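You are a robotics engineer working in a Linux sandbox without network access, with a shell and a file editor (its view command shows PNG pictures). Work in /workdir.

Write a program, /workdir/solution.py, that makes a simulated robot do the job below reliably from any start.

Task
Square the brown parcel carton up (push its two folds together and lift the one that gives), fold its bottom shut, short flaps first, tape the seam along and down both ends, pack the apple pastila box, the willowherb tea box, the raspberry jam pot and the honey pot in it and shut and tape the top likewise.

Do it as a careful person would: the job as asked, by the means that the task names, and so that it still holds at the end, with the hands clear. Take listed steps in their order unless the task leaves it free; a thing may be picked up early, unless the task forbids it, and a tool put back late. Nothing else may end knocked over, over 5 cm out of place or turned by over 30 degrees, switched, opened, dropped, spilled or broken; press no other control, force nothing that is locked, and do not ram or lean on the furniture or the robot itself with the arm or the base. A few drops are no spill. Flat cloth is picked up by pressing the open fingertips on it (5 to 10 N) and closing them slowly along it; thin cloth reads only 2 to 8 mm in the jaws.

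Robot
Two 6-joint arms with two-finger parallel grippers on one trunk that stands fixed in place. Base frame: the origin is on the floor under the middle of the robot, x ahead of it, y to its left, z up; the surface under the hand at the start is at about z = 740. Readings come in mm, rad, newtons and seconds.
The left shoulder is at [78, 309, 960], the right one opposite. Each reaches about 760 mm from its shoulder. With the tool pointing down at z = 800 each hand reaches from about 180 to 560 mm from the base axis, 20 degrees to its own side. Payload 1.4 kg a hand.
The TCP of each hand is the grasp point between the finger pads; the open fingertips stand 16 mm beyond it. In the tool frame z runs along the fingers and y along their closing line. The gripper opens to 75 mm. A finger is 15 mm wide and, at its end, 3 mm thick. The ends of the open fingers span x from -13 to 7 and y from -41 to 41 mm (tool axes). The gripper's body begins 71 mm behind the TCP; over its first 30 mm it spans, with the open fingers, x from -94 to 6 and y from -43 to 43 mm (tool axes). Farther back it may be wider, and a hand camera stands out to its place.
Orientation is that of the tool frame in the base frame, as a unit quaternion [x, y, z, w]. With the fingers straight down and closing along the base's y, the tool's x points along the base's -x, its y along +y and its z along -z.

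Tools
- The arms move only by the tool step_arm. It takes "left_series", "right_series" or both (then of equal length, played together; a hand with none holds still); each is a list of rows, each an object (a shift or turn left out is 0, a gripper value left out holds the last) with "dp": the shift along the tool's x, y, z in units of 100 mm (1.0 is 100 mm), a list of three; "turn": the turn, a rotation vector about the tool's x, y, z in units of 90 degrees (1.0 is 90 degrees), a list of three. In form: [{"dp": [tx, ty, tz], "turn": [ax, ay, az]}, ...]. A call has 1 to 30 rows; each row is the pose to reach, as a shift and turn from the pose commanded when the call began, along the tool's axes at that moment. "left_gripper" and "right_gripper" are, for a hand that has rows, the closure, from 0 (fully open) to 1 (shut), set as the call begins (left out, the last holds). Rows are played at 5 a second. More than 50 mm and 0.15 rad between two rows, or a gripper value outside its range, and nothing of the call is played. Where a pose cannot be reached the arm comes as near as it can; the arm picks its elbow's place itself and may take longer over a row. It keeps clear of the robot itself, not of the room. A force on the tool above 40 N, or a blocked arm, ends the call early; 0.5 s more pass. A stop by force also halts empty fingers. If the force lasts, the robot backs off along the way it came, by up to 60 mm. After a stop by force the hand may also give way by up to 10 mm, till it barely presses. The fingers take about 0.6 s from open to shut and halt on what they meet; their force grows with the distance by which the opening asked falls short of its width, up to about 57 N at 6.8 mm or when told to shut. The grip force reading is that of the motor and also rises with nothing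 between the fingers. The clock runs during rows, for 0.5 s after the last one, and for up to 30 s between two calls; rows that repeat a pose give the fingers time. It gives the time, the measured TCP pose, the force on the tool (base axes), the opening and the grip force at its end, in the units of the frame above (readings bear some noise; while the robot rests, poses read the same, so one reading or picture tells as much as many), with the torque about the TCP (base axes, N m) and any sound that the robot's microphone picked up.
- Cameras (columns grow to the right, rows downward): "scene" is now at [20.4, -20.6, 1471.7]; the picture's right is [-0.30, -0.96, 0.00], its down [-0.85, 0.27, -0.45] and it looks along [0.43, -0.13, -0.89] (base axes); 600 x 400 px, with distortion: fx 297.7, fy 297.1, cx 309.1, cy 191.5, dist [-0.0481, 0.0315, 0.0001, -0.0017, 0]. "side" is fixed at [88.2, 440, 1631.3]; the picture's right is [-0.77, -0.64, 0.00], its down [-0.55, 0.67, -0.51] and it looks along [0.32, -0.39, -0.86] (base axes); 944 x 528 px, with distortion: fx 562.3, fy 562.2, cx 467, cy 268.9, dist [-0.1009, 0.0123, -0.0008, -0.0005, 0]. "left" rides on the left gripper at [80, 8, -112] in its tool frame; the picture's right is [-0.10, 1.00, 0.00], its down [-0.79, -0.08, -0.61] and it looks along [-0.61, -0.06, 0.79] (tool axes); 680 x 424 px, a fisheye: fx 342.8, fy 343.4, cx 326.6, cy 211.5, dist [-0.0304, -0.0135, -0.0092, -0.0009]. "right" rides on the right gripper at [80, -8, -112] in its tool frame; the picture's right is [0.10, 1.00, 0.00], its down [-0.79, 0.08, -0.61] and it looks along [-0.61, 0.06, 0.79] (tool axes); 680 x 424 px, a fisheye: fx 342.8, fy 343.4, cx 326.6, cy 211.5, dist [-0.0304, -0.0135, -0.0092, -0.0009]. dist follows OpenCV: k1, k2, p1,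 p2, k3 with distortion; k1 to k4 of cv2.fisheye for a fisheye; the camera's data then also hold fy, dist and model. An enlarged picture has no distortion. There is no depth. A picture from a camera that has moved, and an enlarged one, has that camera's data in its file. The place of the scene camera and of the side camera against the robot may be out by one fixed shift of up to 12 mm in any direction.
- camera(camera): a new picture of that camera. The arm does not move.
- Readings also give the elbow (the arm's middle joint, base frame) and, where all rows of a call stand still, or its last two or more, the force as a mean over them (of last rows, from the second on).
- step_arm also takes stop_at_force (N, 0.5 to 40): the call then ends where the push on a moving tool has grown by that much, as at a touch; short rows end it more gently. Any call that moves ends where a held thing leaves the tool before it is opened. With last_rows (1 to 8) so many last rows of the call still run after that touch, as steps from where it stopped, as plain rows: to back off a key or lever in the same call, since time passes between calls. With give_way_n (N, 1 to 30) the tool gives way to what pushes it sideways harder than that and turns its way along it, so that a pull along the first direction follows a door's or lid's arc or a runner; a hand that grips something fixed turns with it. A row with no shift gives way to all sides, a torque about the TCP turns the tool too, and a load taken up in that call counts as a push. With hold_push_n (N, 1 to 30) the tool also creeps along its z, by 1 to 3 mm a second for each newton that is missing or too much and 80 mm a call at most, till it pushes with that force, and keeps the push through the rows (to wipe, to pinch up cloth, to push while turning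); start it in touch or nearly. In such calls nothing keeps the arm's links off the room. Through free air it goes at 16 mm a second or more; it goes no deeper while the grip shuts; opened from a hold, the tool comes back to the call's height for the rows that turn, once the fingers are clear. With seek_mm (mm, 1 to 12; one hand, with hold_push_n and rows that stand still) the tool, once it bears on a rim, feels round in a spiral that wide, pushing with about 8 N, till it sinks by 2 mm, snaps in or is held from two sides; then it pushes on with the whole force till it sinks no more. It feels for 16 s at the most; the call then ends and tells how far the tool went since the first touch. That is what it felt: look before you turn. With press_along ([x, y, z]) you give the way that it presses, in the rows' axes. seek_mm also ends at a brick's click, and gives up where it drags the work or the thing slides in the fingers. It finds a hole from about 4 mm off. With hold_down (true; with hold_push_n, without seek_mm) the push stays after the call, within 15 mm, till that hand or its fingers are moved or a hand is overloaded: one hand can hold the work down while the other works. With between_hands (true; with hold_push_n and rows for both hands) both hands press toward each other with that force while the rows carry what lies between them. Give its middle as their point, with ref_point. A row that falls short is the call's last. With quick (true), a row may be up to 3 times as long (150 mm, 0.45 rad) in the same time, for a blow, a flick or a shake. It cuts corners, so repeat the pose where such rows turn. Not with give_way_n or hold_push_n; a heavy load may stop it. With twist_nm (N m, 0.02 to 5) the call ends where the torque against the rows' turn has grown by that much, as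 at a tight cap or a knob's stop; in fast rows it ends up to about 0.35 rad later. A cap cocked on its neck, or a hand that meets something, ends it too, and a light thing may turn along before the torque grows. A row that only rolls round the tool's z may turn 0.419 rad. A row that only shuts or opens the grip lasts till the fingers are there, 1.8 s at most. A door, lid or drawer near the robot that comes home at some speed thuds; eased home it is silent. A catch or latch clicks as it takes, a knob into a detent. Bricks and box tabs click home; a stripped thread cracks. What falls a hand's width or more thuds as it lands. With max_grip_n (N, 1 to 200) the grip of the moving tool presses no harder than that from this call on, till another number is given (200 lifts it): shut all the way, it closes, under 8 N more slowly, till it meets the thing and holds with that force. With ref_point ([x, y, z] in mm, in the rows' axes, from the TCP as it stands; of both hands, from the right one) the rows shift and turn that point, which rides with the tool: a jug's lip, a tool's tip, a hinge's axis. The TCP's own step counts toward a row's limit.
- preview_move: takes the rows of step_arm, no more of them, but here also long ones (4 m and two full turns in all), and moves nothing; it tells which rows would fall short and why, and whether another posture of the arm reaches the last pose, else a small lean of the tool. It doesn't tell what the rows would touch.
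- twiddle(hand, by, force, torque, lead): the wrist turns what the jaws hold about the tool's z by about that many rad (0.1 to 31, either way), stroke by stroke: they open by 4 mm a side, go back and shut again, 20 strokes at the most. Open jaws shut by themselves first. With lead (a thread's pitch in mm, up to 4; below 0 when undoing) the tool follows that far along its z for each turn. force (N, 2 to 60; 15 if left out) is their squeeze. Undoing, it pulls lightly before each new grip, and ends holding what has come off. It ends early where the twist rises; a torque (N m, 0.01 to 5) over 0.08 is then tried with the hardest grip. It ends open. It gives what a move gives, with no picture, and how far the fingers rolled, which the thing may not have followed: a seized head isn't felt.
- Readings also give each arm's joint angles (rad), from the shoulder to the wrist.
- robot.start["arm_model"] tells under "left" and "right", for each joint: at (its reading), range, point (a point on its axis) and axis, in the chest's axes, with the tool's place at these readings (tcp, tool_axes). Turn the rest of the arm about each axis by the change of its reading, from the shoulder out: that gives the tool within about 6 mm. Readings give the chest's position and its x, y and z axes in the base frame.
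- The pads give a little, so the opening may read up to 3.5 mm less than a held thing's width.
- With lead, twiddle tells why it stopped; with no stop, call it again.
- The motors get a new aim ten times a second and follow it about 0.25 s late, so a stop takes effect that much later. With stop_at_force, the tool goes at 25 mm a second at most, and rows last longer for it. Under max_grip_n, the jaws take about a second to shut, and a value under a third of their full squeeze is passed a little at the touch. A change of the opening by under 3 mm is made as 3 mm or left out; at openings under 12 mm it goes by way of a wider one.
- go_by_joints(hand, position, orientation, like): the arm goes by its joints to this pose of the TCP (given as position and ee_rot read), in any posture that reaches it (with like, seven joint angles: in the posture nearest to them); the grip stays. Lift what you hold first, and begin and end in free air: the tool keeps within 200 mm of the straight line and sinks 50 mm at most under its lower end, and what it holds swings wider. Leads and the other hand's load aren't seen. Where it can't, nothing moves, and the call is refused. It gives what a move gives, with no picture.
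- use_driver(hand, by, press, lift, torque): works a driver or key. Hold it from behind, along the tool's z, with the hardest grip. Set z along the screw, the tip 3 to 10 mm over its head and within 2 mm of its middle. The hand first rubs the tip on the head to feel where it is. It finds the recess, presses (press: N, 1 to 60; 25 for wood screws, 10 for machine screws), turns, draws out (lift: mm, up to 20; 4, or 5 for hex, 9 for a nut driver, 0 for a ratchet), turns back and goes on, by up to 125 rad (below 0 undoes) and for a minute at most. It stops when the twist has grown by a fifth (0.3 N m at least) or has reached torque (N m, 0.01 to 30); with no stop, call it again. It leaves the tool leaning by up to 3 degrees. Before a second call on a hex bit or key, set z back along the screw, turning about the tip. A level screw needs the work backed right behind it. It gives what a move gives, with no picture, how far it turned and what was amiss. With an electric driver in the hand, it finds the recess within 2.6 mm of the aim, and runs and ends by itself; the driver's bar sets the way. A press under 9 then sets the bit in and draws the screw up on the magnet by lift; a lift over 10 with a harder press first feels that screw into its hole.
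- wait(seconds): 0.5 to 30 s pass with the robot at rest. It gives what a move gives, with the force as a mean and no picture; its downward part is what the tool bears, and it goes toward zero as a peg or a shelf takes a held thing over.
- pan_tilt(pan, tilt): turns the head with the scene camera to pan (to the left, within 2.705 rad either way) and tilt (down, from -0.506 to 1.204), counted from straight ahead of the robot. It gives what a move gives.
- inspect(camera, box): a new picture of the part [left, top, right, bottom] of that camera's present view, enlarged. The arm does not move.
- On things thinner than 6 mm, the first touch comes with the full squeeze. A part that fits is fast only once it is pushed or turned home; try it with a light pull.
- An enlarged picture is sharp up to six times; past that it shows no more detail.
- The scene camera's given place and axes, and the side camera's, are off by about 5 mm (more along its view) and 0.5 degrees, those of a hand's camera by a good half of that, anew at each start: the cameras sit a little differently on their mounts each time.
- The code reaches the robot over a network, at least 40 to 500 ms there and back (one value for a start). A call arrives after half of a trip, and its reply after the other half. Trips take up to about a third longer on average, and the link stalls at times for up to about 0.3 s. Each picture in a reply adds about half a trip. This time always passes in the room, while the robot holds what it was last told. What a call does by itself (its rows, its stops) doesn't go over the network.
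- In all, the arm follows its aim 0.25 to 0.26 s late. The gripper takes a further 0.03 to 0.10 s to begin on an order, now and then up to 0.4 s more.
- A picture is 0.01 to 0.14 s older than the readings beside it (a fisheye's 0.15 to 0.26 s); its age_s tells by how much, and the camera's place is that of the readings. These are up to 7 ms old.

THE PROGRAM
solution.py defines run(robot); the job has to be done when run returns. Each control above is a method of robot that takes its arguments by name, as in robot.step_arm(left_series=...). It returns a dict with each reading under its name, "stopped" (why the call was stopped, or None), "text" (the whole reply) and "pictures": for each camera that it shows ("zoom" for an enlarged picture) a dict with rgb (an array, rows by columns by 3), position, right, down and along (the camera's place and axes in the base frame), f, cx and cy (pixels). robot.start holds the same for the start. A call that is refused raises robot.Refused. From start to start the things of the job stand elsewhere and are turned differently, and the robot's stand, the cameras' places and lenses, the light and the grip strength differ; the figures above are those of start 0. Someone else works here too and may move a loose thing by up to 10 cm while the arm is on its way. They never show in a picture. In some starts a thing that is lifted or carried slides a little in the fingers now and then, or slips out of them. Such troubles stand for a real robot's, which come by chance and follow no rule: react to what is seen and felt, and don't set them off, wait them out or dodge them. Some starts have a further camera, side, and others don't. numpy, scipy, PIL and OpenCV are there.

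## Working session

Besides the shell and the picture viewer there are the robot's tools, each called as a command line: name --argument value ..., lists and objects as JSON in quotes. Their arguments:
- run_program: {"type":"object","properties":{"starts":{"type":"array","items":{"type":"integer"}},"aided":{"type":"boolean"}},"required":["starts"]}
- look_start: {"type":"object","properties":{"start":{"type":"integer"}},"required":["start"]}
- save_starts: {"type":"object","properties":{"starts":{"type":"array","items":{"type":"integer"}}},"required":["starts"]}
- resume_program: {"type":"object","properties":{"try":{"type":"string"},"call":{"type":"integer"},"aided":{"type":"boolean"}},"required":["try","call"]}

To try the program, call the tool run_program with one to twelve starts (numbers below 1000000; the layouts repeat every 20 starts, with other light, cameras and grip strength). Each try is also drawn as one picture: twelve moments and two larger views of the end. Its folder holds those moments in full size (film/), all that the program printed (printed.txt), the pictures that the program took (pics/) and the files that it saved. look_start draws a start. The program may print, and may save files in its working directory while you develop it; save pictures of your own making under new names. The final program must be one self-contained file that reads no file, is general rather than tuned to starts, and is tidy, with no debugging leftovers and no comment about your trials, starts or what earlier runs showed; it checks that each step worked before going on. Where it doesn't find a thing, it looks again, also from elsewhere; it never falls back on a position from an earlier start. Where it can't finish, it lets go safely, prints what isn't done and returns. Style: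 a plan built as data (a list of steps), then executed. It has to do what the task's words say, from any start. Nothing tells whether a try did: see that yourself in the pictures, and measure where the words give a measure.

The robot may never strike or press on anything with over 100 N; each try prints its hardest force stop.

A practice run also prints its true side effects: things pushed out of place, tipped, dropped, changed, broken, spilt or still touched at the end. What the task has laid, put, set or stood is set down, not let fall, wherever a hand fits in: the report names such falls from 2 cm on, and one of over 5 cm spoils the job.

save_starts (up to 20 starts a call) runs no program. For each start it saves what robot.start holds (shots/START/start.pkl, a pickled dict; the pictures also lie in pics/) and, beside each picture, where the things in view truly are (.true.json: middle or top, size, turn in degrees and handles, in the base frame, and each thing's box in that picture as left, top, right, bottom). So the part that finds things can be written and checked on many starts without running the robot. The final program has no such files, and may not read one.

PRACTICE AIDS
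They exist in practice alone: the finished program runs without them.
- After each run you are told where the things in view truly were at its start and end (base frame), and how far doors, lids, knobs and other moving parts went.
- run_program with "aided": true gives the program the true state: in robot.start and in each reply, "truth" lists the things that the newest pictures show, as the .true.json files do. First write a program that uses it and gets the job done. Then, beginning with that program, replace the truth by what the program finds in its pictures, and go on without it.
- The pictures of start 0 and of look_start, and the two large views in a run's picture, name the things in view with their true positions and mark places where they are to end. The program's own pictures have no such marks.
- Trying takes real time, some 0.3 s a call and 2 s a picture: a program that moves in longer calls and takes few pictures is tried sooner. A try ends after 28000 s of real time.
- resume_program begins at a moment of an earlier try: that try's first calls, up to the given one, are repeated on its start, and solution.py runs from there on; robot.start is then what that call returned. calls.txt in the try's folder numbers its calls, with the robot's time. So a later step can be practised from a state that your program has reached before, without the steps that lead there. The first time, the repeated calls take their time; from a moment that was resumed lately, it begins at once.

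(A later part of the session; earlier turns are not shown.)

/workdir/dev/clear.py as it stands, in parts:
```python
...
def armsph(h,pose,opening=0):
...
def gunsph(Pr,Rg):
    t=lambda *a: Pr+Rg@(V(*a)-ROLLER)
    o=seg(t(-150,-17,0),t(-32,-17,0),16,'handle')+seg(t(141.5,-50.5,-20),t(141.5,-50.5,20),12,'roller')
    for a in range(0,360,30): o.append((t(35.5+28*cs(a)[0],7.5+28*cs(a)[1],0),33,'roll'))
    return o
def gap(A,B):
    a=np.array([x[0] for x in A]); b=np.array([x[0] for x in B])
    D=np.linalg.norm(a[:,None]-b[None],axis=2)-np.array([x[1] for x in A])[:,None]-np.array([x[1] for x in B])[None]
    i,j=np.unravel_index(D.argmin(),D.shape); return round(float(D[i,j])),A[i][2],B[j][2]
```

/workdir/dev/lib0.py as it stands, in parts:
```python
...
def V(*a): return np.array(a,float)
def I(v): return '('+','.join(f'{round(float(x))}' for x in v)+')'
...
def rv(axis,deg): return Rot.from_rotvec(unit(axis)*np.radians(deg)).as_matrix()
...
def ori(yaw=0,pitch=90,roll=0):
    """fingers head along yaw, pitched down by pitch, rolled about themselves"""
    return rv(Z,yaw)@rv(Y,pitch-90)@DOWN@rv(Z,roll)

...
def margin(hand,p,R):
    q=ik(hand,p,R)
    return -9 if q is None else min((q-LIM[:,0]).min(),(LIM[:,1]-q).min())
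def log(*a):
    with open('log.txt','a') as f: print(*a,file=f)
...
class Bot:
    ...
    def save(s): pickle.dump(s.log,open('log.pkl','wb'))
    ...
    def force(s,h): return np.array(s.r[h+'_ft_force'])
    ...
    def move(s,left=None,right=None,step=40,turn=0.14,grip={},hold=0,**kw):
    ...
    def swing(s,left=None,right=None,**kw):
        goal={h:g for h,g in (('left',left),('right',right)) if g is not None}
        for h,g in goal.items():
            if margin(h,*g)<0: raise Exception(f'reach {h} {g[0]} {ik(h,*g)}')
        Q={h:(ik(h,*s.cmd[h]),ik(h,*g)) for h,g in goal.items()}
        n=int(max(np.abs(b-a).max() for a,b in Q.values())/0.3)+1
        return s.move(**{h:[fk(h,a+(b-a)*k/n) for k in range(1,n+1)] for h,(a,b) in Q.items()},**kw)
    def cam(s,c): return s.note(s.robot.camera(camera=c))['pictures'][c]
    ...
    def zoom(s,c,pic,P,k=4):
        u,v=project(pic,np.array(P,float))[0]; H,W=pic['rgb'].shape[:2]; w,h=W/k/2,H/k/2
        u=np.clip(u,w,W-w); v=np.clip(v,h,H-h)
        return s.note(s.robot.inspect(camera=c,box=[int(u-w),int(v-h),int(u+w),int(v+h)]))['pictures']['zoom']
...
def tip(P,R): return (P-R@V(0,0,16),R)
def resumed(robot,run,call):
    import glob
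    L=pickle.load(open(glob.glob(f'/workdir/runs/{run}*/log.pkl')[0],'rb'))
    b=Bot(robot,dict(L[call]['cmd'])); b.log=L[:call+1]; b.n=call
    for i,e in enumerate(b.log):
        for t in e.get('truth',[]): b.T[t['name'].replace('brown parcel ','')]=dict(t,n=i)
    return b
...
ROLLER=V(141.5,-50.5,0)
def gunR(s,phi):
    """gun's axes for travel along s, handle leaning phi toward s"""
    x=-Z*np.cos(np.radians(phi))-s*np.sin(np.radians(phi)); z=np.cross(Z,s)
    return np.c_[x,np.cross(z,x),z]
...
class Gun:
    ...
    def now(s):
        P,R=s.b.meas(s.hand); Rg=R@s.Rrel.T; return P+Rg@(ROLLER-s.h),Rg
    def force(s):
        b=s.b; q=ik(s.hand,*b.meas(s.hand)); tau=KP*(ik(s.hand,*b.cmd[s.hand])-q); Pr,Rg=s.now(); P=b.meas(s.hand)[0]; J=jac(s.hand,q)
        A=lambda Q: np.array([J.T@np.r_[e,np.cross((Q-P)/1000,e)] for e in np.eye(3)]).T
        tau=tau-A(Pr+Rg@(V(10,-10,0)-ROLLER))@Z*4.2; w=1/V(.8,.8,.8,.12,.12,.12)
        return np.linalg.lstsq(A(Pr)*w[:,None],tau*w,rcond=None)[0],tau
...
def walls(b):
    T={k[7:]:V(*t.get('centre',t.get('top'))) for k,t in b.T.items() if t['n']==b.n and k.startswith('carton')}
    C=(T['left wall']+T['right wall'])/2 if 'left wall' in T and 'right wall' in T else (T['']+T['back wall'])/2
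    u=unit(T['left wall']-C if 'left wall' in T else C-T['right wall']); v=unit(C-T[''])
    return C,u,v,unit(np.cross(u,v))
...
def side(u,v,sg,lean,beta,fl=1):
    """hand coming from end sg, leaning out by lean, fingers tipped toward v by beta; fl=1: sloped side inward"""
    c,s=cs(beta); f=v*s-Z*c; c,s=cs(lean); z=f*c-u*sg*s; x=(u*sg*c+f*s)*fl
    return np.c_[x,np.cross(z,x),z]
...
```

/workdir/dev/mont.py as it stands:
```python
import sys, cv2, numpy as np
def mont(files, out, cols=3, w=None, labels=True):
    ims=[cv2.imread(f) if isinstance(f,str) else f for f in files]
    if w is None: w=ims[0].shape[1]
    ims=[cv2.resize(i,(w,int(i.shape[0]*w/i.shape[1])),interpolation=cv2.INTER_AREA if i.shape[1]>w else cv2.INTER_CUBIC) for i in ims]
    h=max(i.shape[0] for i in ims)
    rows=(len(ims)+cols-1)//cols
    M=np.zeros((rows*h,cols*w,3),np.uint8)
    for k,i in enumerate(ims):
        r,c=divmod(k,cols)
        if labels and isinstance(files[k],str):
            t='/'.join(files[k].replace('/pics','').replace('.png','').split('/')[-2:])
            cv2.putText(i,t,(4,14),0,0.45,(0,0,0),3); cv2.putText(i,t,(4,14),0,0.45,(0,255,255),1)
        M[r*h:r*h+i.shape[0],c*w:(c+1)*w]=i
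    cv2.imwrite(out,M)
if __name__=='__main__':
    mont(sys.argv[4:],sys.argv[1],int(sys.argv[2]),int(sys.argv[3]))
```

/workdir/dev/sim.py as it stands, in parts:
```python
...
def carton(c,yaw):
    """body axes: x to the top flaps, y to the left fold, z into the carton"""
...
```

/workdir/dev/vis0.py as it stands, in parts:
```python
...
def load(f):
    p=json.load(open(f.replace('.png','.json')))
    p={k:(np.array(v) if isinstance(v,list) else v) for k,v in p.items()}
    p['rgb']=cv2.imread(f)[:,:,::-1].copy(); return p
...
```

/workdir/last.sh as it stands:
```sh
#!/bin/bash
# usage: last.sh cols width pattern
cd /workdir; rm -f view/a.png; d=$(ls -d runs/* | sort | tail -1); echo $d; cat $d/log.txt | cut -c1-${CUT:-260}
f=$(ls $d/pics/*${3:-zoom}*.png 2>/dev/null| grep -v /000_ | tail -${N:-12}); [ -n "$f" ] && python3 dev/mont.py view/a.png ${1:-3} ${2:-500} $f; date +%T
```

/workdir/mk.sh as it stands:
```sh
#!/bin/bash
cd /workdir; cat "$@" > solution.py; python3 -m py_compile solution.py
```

View /workdir/view/a.png

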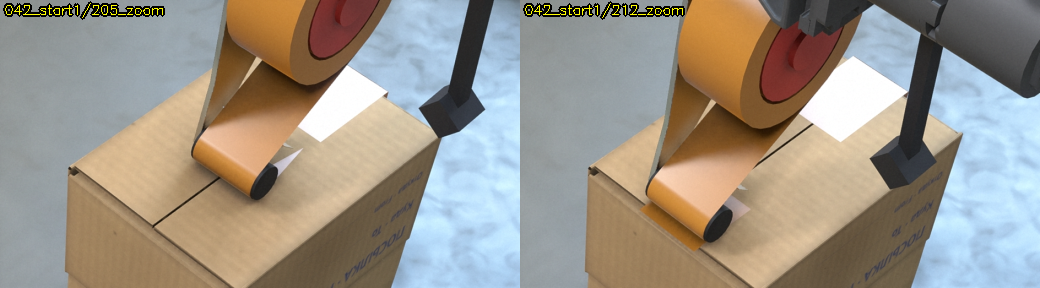

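```bash
cd /workdir
cat > dev/e29.py <<'E'
def run(robot):
    b=resumed(robot,'040',152); q=b.cam('scene')
    g=Gun(b,*pickle.load(open('/workdir/runs/038_start1/grasp.pkl','rb'))); g.dq=b.log[152]['dq']
    C,u,v,w=walls(b); T=C+Z*54; RL=side(u,v,1,45,0)
    def go(d,z,phi,n,F,dv=0,yaw=0,lean=0):
        e=g.step(T+u*d+Z*z+v*dv,rv(Z,yaw)@rv(u,lean)@gunR(u,phi),n,F); Fm,tau=g.force(); Rg=g.now()[1]
        log(f'[{b.n}] {d},{z},{phi} F{F} dv{dv} yaw{yaw} lean{lean} e{I(e)}',*[round(b.T[f'carton {k} bottom flap']['now']) for k in('front','back')])
    for f in (-15,-30,-40,-50,-60): go(-50,12,f,-Z,5)
    b.zoom('scene',q,T-u*70,5)
    for f in (-30,0): go(-45,12,f,-Z,4)
    b.move(left=[tip(T+u*55+Z*10,RL),tip(T+u*70+Z*70,RL),tip(T+u*230+Z*70,RL)],step=20)
    b.swing(left=(V(250,480,950),ori(20,80))); q=b.cam('side')
    for d,k in ((-10,dict(dv=-15)),(25,dict(dv=-28)),(60,dict(yaw=20)),(92,dict(lean=10))):
        go(d-35,20,0,None,0,**k); go(d-35,12,0,-Z,4.5,**k); go(d,12,0,-Z,4.5,**k)
    go(120,60,40,None,0)
    b.zoom('side',q,T,5); b.zoom('side',q,V(690,40,850),2.5)
    b.save()
E
./mk.sh dev/lib0.py dev/e29.py
cat > /tmp/q.py <<'E'
exec(open('dev/lib0.py').read()); exec(open('dev/clear.py').read())
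import itertools
h,Rrel=pickle.load(open('runs/038_start1/grasp.pkl','rb'))
for T,yaw in ((V(422,-202,915),0),(V(450,-202,915),0),(V(440,-202,915),-10),(V(440,-202,915),10),(V(440,-202,848),0)):
  u=rv(Z,yaw)@Y; v=np.cross(u,Z); print(T,yaw)
  for f in (70,88):
    RS=[]; mr=9
    for d,z in ((116,-8),(116,-55)):
        P=T+u*d+Z*z; Rg=gunR(u,f); pose=(P+Rg@(h-ROLLER),Rg@Rrel); mr=min(mr,margin('right',*pose))
        if mr>-5: RS.append(armsph('right',pose,22)+gunsph(P,Rg))
    out=[]
    for du,dv,yw,pt,rl in itertools.product((10,40,70),(-20,20),(-30,-50,-70),(35,50,60),(-90,-45,0,45,90)):
        pose=tip(T+u*du+v*dv,ori(yw,pt,rl)); m=min(margin('left',*pose),margin('left',pose[0]+Z*30,pose[1]))
        if m>.2: L=armsph('left',pose); out.append((min(gap(L,r) for r in RS),round(float(m),2),du,dv,yw,pt,rl))
    print('  ',f,round(mr,2),sorted(out)[::-1][:3])
E
python3 /tmp/q.py
```

```text
[ 422. -202.  915.] 0
   70 0.42 [((28, 'fore', 'fore'), 0.85, 10, -20, -50, 50, -45), ((24, 'fore', 'fore'), 0.67, 10, 20, -30, 50, -45), ((23, 'fore', 'fore'), 0.65, 40, 20, -30, 50, 0)]
   88 0.39 [((48, 'plate', 'roller'), 0.65, 10, 20, -50, 50, -45), ((47, 'plate', 'roller'), 0.73, 10, -20, -70, 50, -45), ((44, 'plate', 'roll'), 0.49, 40, -20, -50, 60, -45)]
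[ 450. -202.  915.] 0
   70 0.47 [((25, 'fore', 'fore'), 0.76, 10, -20, -50, 50, -45), ((19, 'fore', 'fore'), 0.22, 10, 20, -70, 50, 90), ((15, 'plate', 'roll'), 0.81, 70, -20, -30, 50, 0)]
   88 0.44 [((35, 'fore', 'fore'), 0.76, 10, -20, -50, 50, -45), ((33, 'plate', 'roll'), 0.87, 40, -20, -50, 50, -45), ((31, 'plate', 'roll'), 0.74, 40, 20, -30, 50, -45)]
[ 440. -202.  915.] -10
   70 0.35 [((12, 'fore', 'fore'), 0.57, 10, -20, -70, 50, -45), ((7, 'plate', 'roll'), 0.68, 40, 20, -50, 50, -45), ((7, 'fore', 'fore'), 0.5, 10, -20, -50, 60, -90)]
   88 0.33 [((34, 'fore', 'fore'), 0.57, 10, -20, -70, 50, -45), ((33, 'plate', 'roll'), 0.68, 40, 20, -50, 50, -45), ((32, 'plate', 'roll'), 0.74, 40, -20, -70, 50, -45)]
[ 440. -202.  915.] 10
   70 0.43 [((34, 'upper', 'wrist'), 0.28, 10, -20, -70, 60, 90), ((32, 'cam', 'cam'), 0.72, 40, -20, -30, 50, 0), ((31, 'fore', 'fore'), 1.06, 10, 20, -30, 35, 0)]
   88 0.3 [((51, 'plate', 'roller'), 0.55, 10, 20, -30, 50, -45), ((48, 'plate', 'roller'), 0.79, 10, -20, -50, 50, -45), ((47, 'plate', 'roll'), 0.58, 40, 20, -30, 50, 0)]
[ 440. -202.  848.] 0
   70 0.41 [((20, 'wrist', 'roll'), 0.82, 10, 20, -50, 50, -45), ((20, 'fore', 'fore'), 1.06, 10, -20, -50, 50, -45), ((20, 'fore', 'fore'), 0.9, 10, -20, -70, 50, 0)]
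   88 0.38 [((42, 'plate', 'roll'), 0.63, 10, -20, -70, 60, -90), ((40, 'fore', 'fore'), 0.9, 10, -20, -70, 50, -45), ((39, 'plate', 'roll'), 0.58, 40, -20, -70, 60, -45)]
```

resume_program --try "040_start1" --call 152 --aided true

```text
start 1: the program ran to its end; ended at 339 s after 27 calls; force stops 0; side effects: parcel gun is still touched; picture: runs/043_start1/film.png
truly, at the start (base frame, mm): brown parcel carton middle [449.0, -173.0, 742.0], turned -90.0 degrees; apple pastila box middle [503.0, 98.0, 765.0], turned -104.0 degrees; brown parcel carton inside top [404.0, -173.0, 813.0], turned -90.0 degrees; willowherb tea box middle [584.0, 79.0, 783.0], turned -104.0 degrees; raspberry jam pot middle [428.0, 162.0, 785.0], turned -104.0 degrees; honey pot middle [407.0, 76.0, 785.0], turned -104.0 degrees; brown parcel carton left bottom flap middle [366.0, -143.0, 748.0], turned to 0.0 degrees (shut 90.0, open 0.0); brown parcel carton front bottom flap middle [362.0, -173.0, 742.0], turned to 0.0 degrees (shut 90.0, open 0.0); brown parcel carton left wall middle [449.0, -143.0, 748.0], turned to 2.0 degrees (shut 90.0, open 0.0); brown parcel carton back bottom flap middle [362.0, -313.0, 751.0], turned to 0.0 degrees (shut 90.0, open 0.0); brown parcel carton back wall middle [448.0, -313.0, 751.0], turned to 178.0 degrees (shut 90.0, open 0.0); brown parcel carton left top flap middle [531.0, -143.0, 748.0], turned to 0.0 degrees (shut 90.0, open 0.0); brown parcel carton front top flap middle [535.0, -174.0, 742.0], turned to 0.0 degrees (shut 90.0, open 0.0); brown parcel carton back top flap middle [535.0, -313.0, 751.0], turned to 0.0 degrees (shut 90.0, open 0.0); parcel goods board middle [495.0, 100.0, 744.0], turned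 -104.0 degrees
truly, at the end (base frame, mm): brown parcel carton middle [349.0, -203.0, 861.0], turned -90.0 degrees; apple pastila box middle [503.0, 98.0, 765.0], turned -104.0 degrees; brown parcel carton inside top [421.0, -202.0, 906.0], turned -90.0 degrees; willowherb tea box middle [584.0, 79.0, 783.0], turned -104.0 degrees; raspberry jam pot middle [428.0, 162.0, 785.0], turned -104.0 degrees; honey pot middle [407.0, 76.0, 785.0], turned -104.0 degrees; red tape gun middle [423.0, -22.0, 1109.0], turned -92.0 degrees; brown parcel carton left bottom flap middle [421.0, -136.0, 908.0], turned to 90.0 degrees (shut 90.0, open 0.0); brown parcel carton left wall middle [421.0, -100.0, 861.0], turned to 89.9 degrees (shut 90.0, open 0.0); brown parcel carton back bottom flap middle [457.0, -202.0, 912.0], turned to 90.3 degrees (shut 90.0, open 0.0); brown parcel carton front bottom flap middle [385.0, -202.0, 912.0], turned to 90.3 degrees (shut 90.0, open 0.0); brown parcel carton back wall middle [493.0, -202.0, 861.0], turned to 90.1 degrees (shut 90.0, open 0.0); brown parcel carton right bottom flap middle [421.0, -268.0, 908.0], turned to 90.0 degrees (shut 90.0, open 0.0); brown parcel carton left top flap middle [421.0, -100.0, 779.0], turned to 0.0 degrees (shut 90.0, open 0.0); parcel goods board middle [495.0, 100.0, 744.0], turned -104.0 degrees; brown parcel carton back top flap middle [492.0, -202.0, 775.0], turned to 1.7 degrees (shut 90.0, open 0.0)
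truly, parts that move: brown parcel carton left bottom flap turns from 90 (shut) to 0 (open) degrees: 0 at the start, 0 to 90 on the way, 90 at the end; brown parcel carton front bottom flap turns from 90 (shut) to 0 (open) degrees: 0 at the start, 0 to 90.3 on the way, 90.3 at the end; brown parcel carton left wall turns from 90 (shut) to 0 (open) degrees: 2 at the start, 2 to 89.9 on the way, 89.9 at the end; brown parcel carton back bottom flap turns from 90 (shut) to 0 (open) degrees: 0 at the start, 0 to 90.3 on the way, 90.3 at the end; brown parcel carton back wall turns from 90 (shut) to 0 (open) degrees: 178 at the start, 90.1 to 178 on the way, 90.1 at the end; brown parcel carton left top flap turns from 90 (shut) to 0 (open) degrees: 0 at the start, 0 to 0 on the way, 0 at the end; brown parcel carton front top flap turns from 90 (shut) to 0 (open) degrees: 0 at the start, -0.7 to 0.5 on the way, 0.3 at the end; brown parcel carton back top flap turns from 90 (shut) to 0 (open) degrees: 0 at the start, 0 to 2.8 on the way, 1.7 at the end
```

```bash
cd /workdir && N=3 CUT=220 ./last.sh 2 620
```

```text
runs/043_start1
[154] -50,12,-15 F5 dv0 yaw0 lean0 e(-2,3,-1) 90 90
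[155] -50,12,-30 F5 dv0 yaw0 lean0 e(-2,0,-4) 90 90
[156] -50,12,-40 F5 dv0 yaw0 lean0 e(-3,-1,-6) 90 90
   >> ['heard: snap']
[157] -50,12,-50 F5 dv0 yaw0 lean0 e(-1,-1,-6) 90 90
[158] -50,12,-60 F5 dv0 yaw0 lean0 e(0,0,-3) 90 90
   >> ['heard: rip']
[160] -45,12,-30 F4 dv0 yaw0 lean0 e(3,3,-6) 90 90
[161] -45,12,0 F4 dv0 yaw0 lean0 e(6,6,0) 90 90
[165] -45,20,0 F0 dv-15 yaw0 lean0 e(-1,-6,-6) 90 90
[166] -45,12,0 F4.5 dv-15 yaw0 lean0 e(-2,-4,1) 90 90
[167] -10,12,0 F4.5 dv-15 yaw0 lean0 e(-2,-5,0) 90 90
[168] -10,20,0 F0 dv-28 yaw0 lean0 e(3,4,-1) 90 90
[169] -10,12,0 F4.5 dv-28 yaw0 lean0 e(-4,1,1) 90 90
[170] 25,12,0 F4.5 dv-28 yaw0 lean0 e(0,-2,0) 90 90
[171] 25,20,0 F0 dv0 yaw20 lean0 e(-3,-1,-6) 90 90
   >> ['heard: snap, rip']
[172] 25,12,0 F4.5 dv0 yaw20 lean0 e(0,0,0) 90 90
   >> ['heard: rip']
[173] 60,12,0 F4.5 dv0 yaw20 lean0 e(2,-2,0) 90 90
[174] 57,20,0 F0 dv0 yaw0 lean10 e(-2,0,-1) 90 90
[175] 57,12,0 F4.5 dv0 yaw0 lean10 e(-4,-1,1) 90 90
   >> ['heard: rip']
[176] 92,12,0 F4.5 dv0 yaw0 lean10 e(1,-3,1) 90 90
[177] 120,60,40 F0 dv0 yaw0 lean0 e(-1,5,-3) 90 90
10:13:48
```

View /workdir/view/a.png

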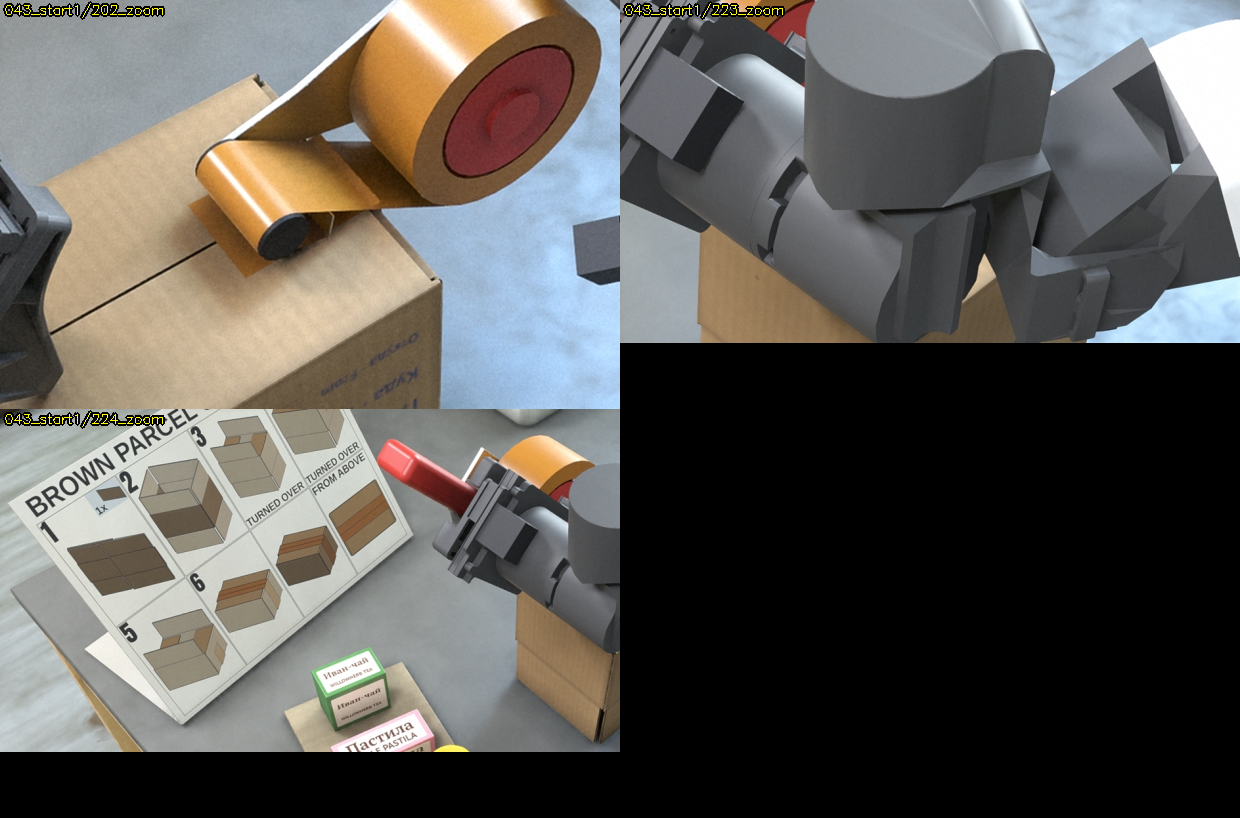

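```bash
cd /workdir && ls && ls dev runs | head -120 && cat mk.sh last.sh
```

```text
__pycache__
dev
last.sh
mk.sh
pics
runs
shots
solution.py
start0
view
dev:
clear.py
dry.py
e1.py
e10.py
e11.py
e12.py
e13.py
e14.py
e15.py
e16.py
e17.py
e18.py
e19.py
e2.py
e20.py
e21.py
e22.py
e23.py
e24.py
e25.py
e26.py
e27.py
e28.py
e29.py
e3.py
e4.py
e5.py
e6.py
e7.py
e8.py
e9.py
kin.py
kin2.py
lib0.py
mont.py
sim.py
vis0.py

runs:
002_start0
003_start0
004_start0
005_start1
006_start1
007_start1
008_start1
009_start1
010_start1
011_start1
012_start1
013_start1
014_start1
015_start1
016_start1
017_start1
018_start1
019_start1
020_start1
021_start1
022_start1
023_start1
024_start1
025_start1
026_start1
027_start1
028_start1
029_start1
030_start1
031_start1
032_start1
033_start1
034_start1
035_start1
036_start1
037_start1
038_start1
039_start1
040_start1
041_start1
042_start1
043_start1
#!/bin/bash
cd /workdir; cat "$@" > solution.py; python3 -m py_compile solution.py
#!/bin/bash
# usage: last.sh cols width pattern
cd /workdir; rm -f view/a.png; d=$(ls -d runs/* | sort | tail -1); echo $d; cat $d/log.txt | cut -c1-${CUT:-260}
f=$(ls $d/pics/*${3:-zoom}*.png 2>/dev/null| grep -v /000_ | tail -${N:-12}); [ -n "$f" ] && python3 dev/mont.py view/a.png ${1:-3} ${2:-500} $f; date +%T
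```

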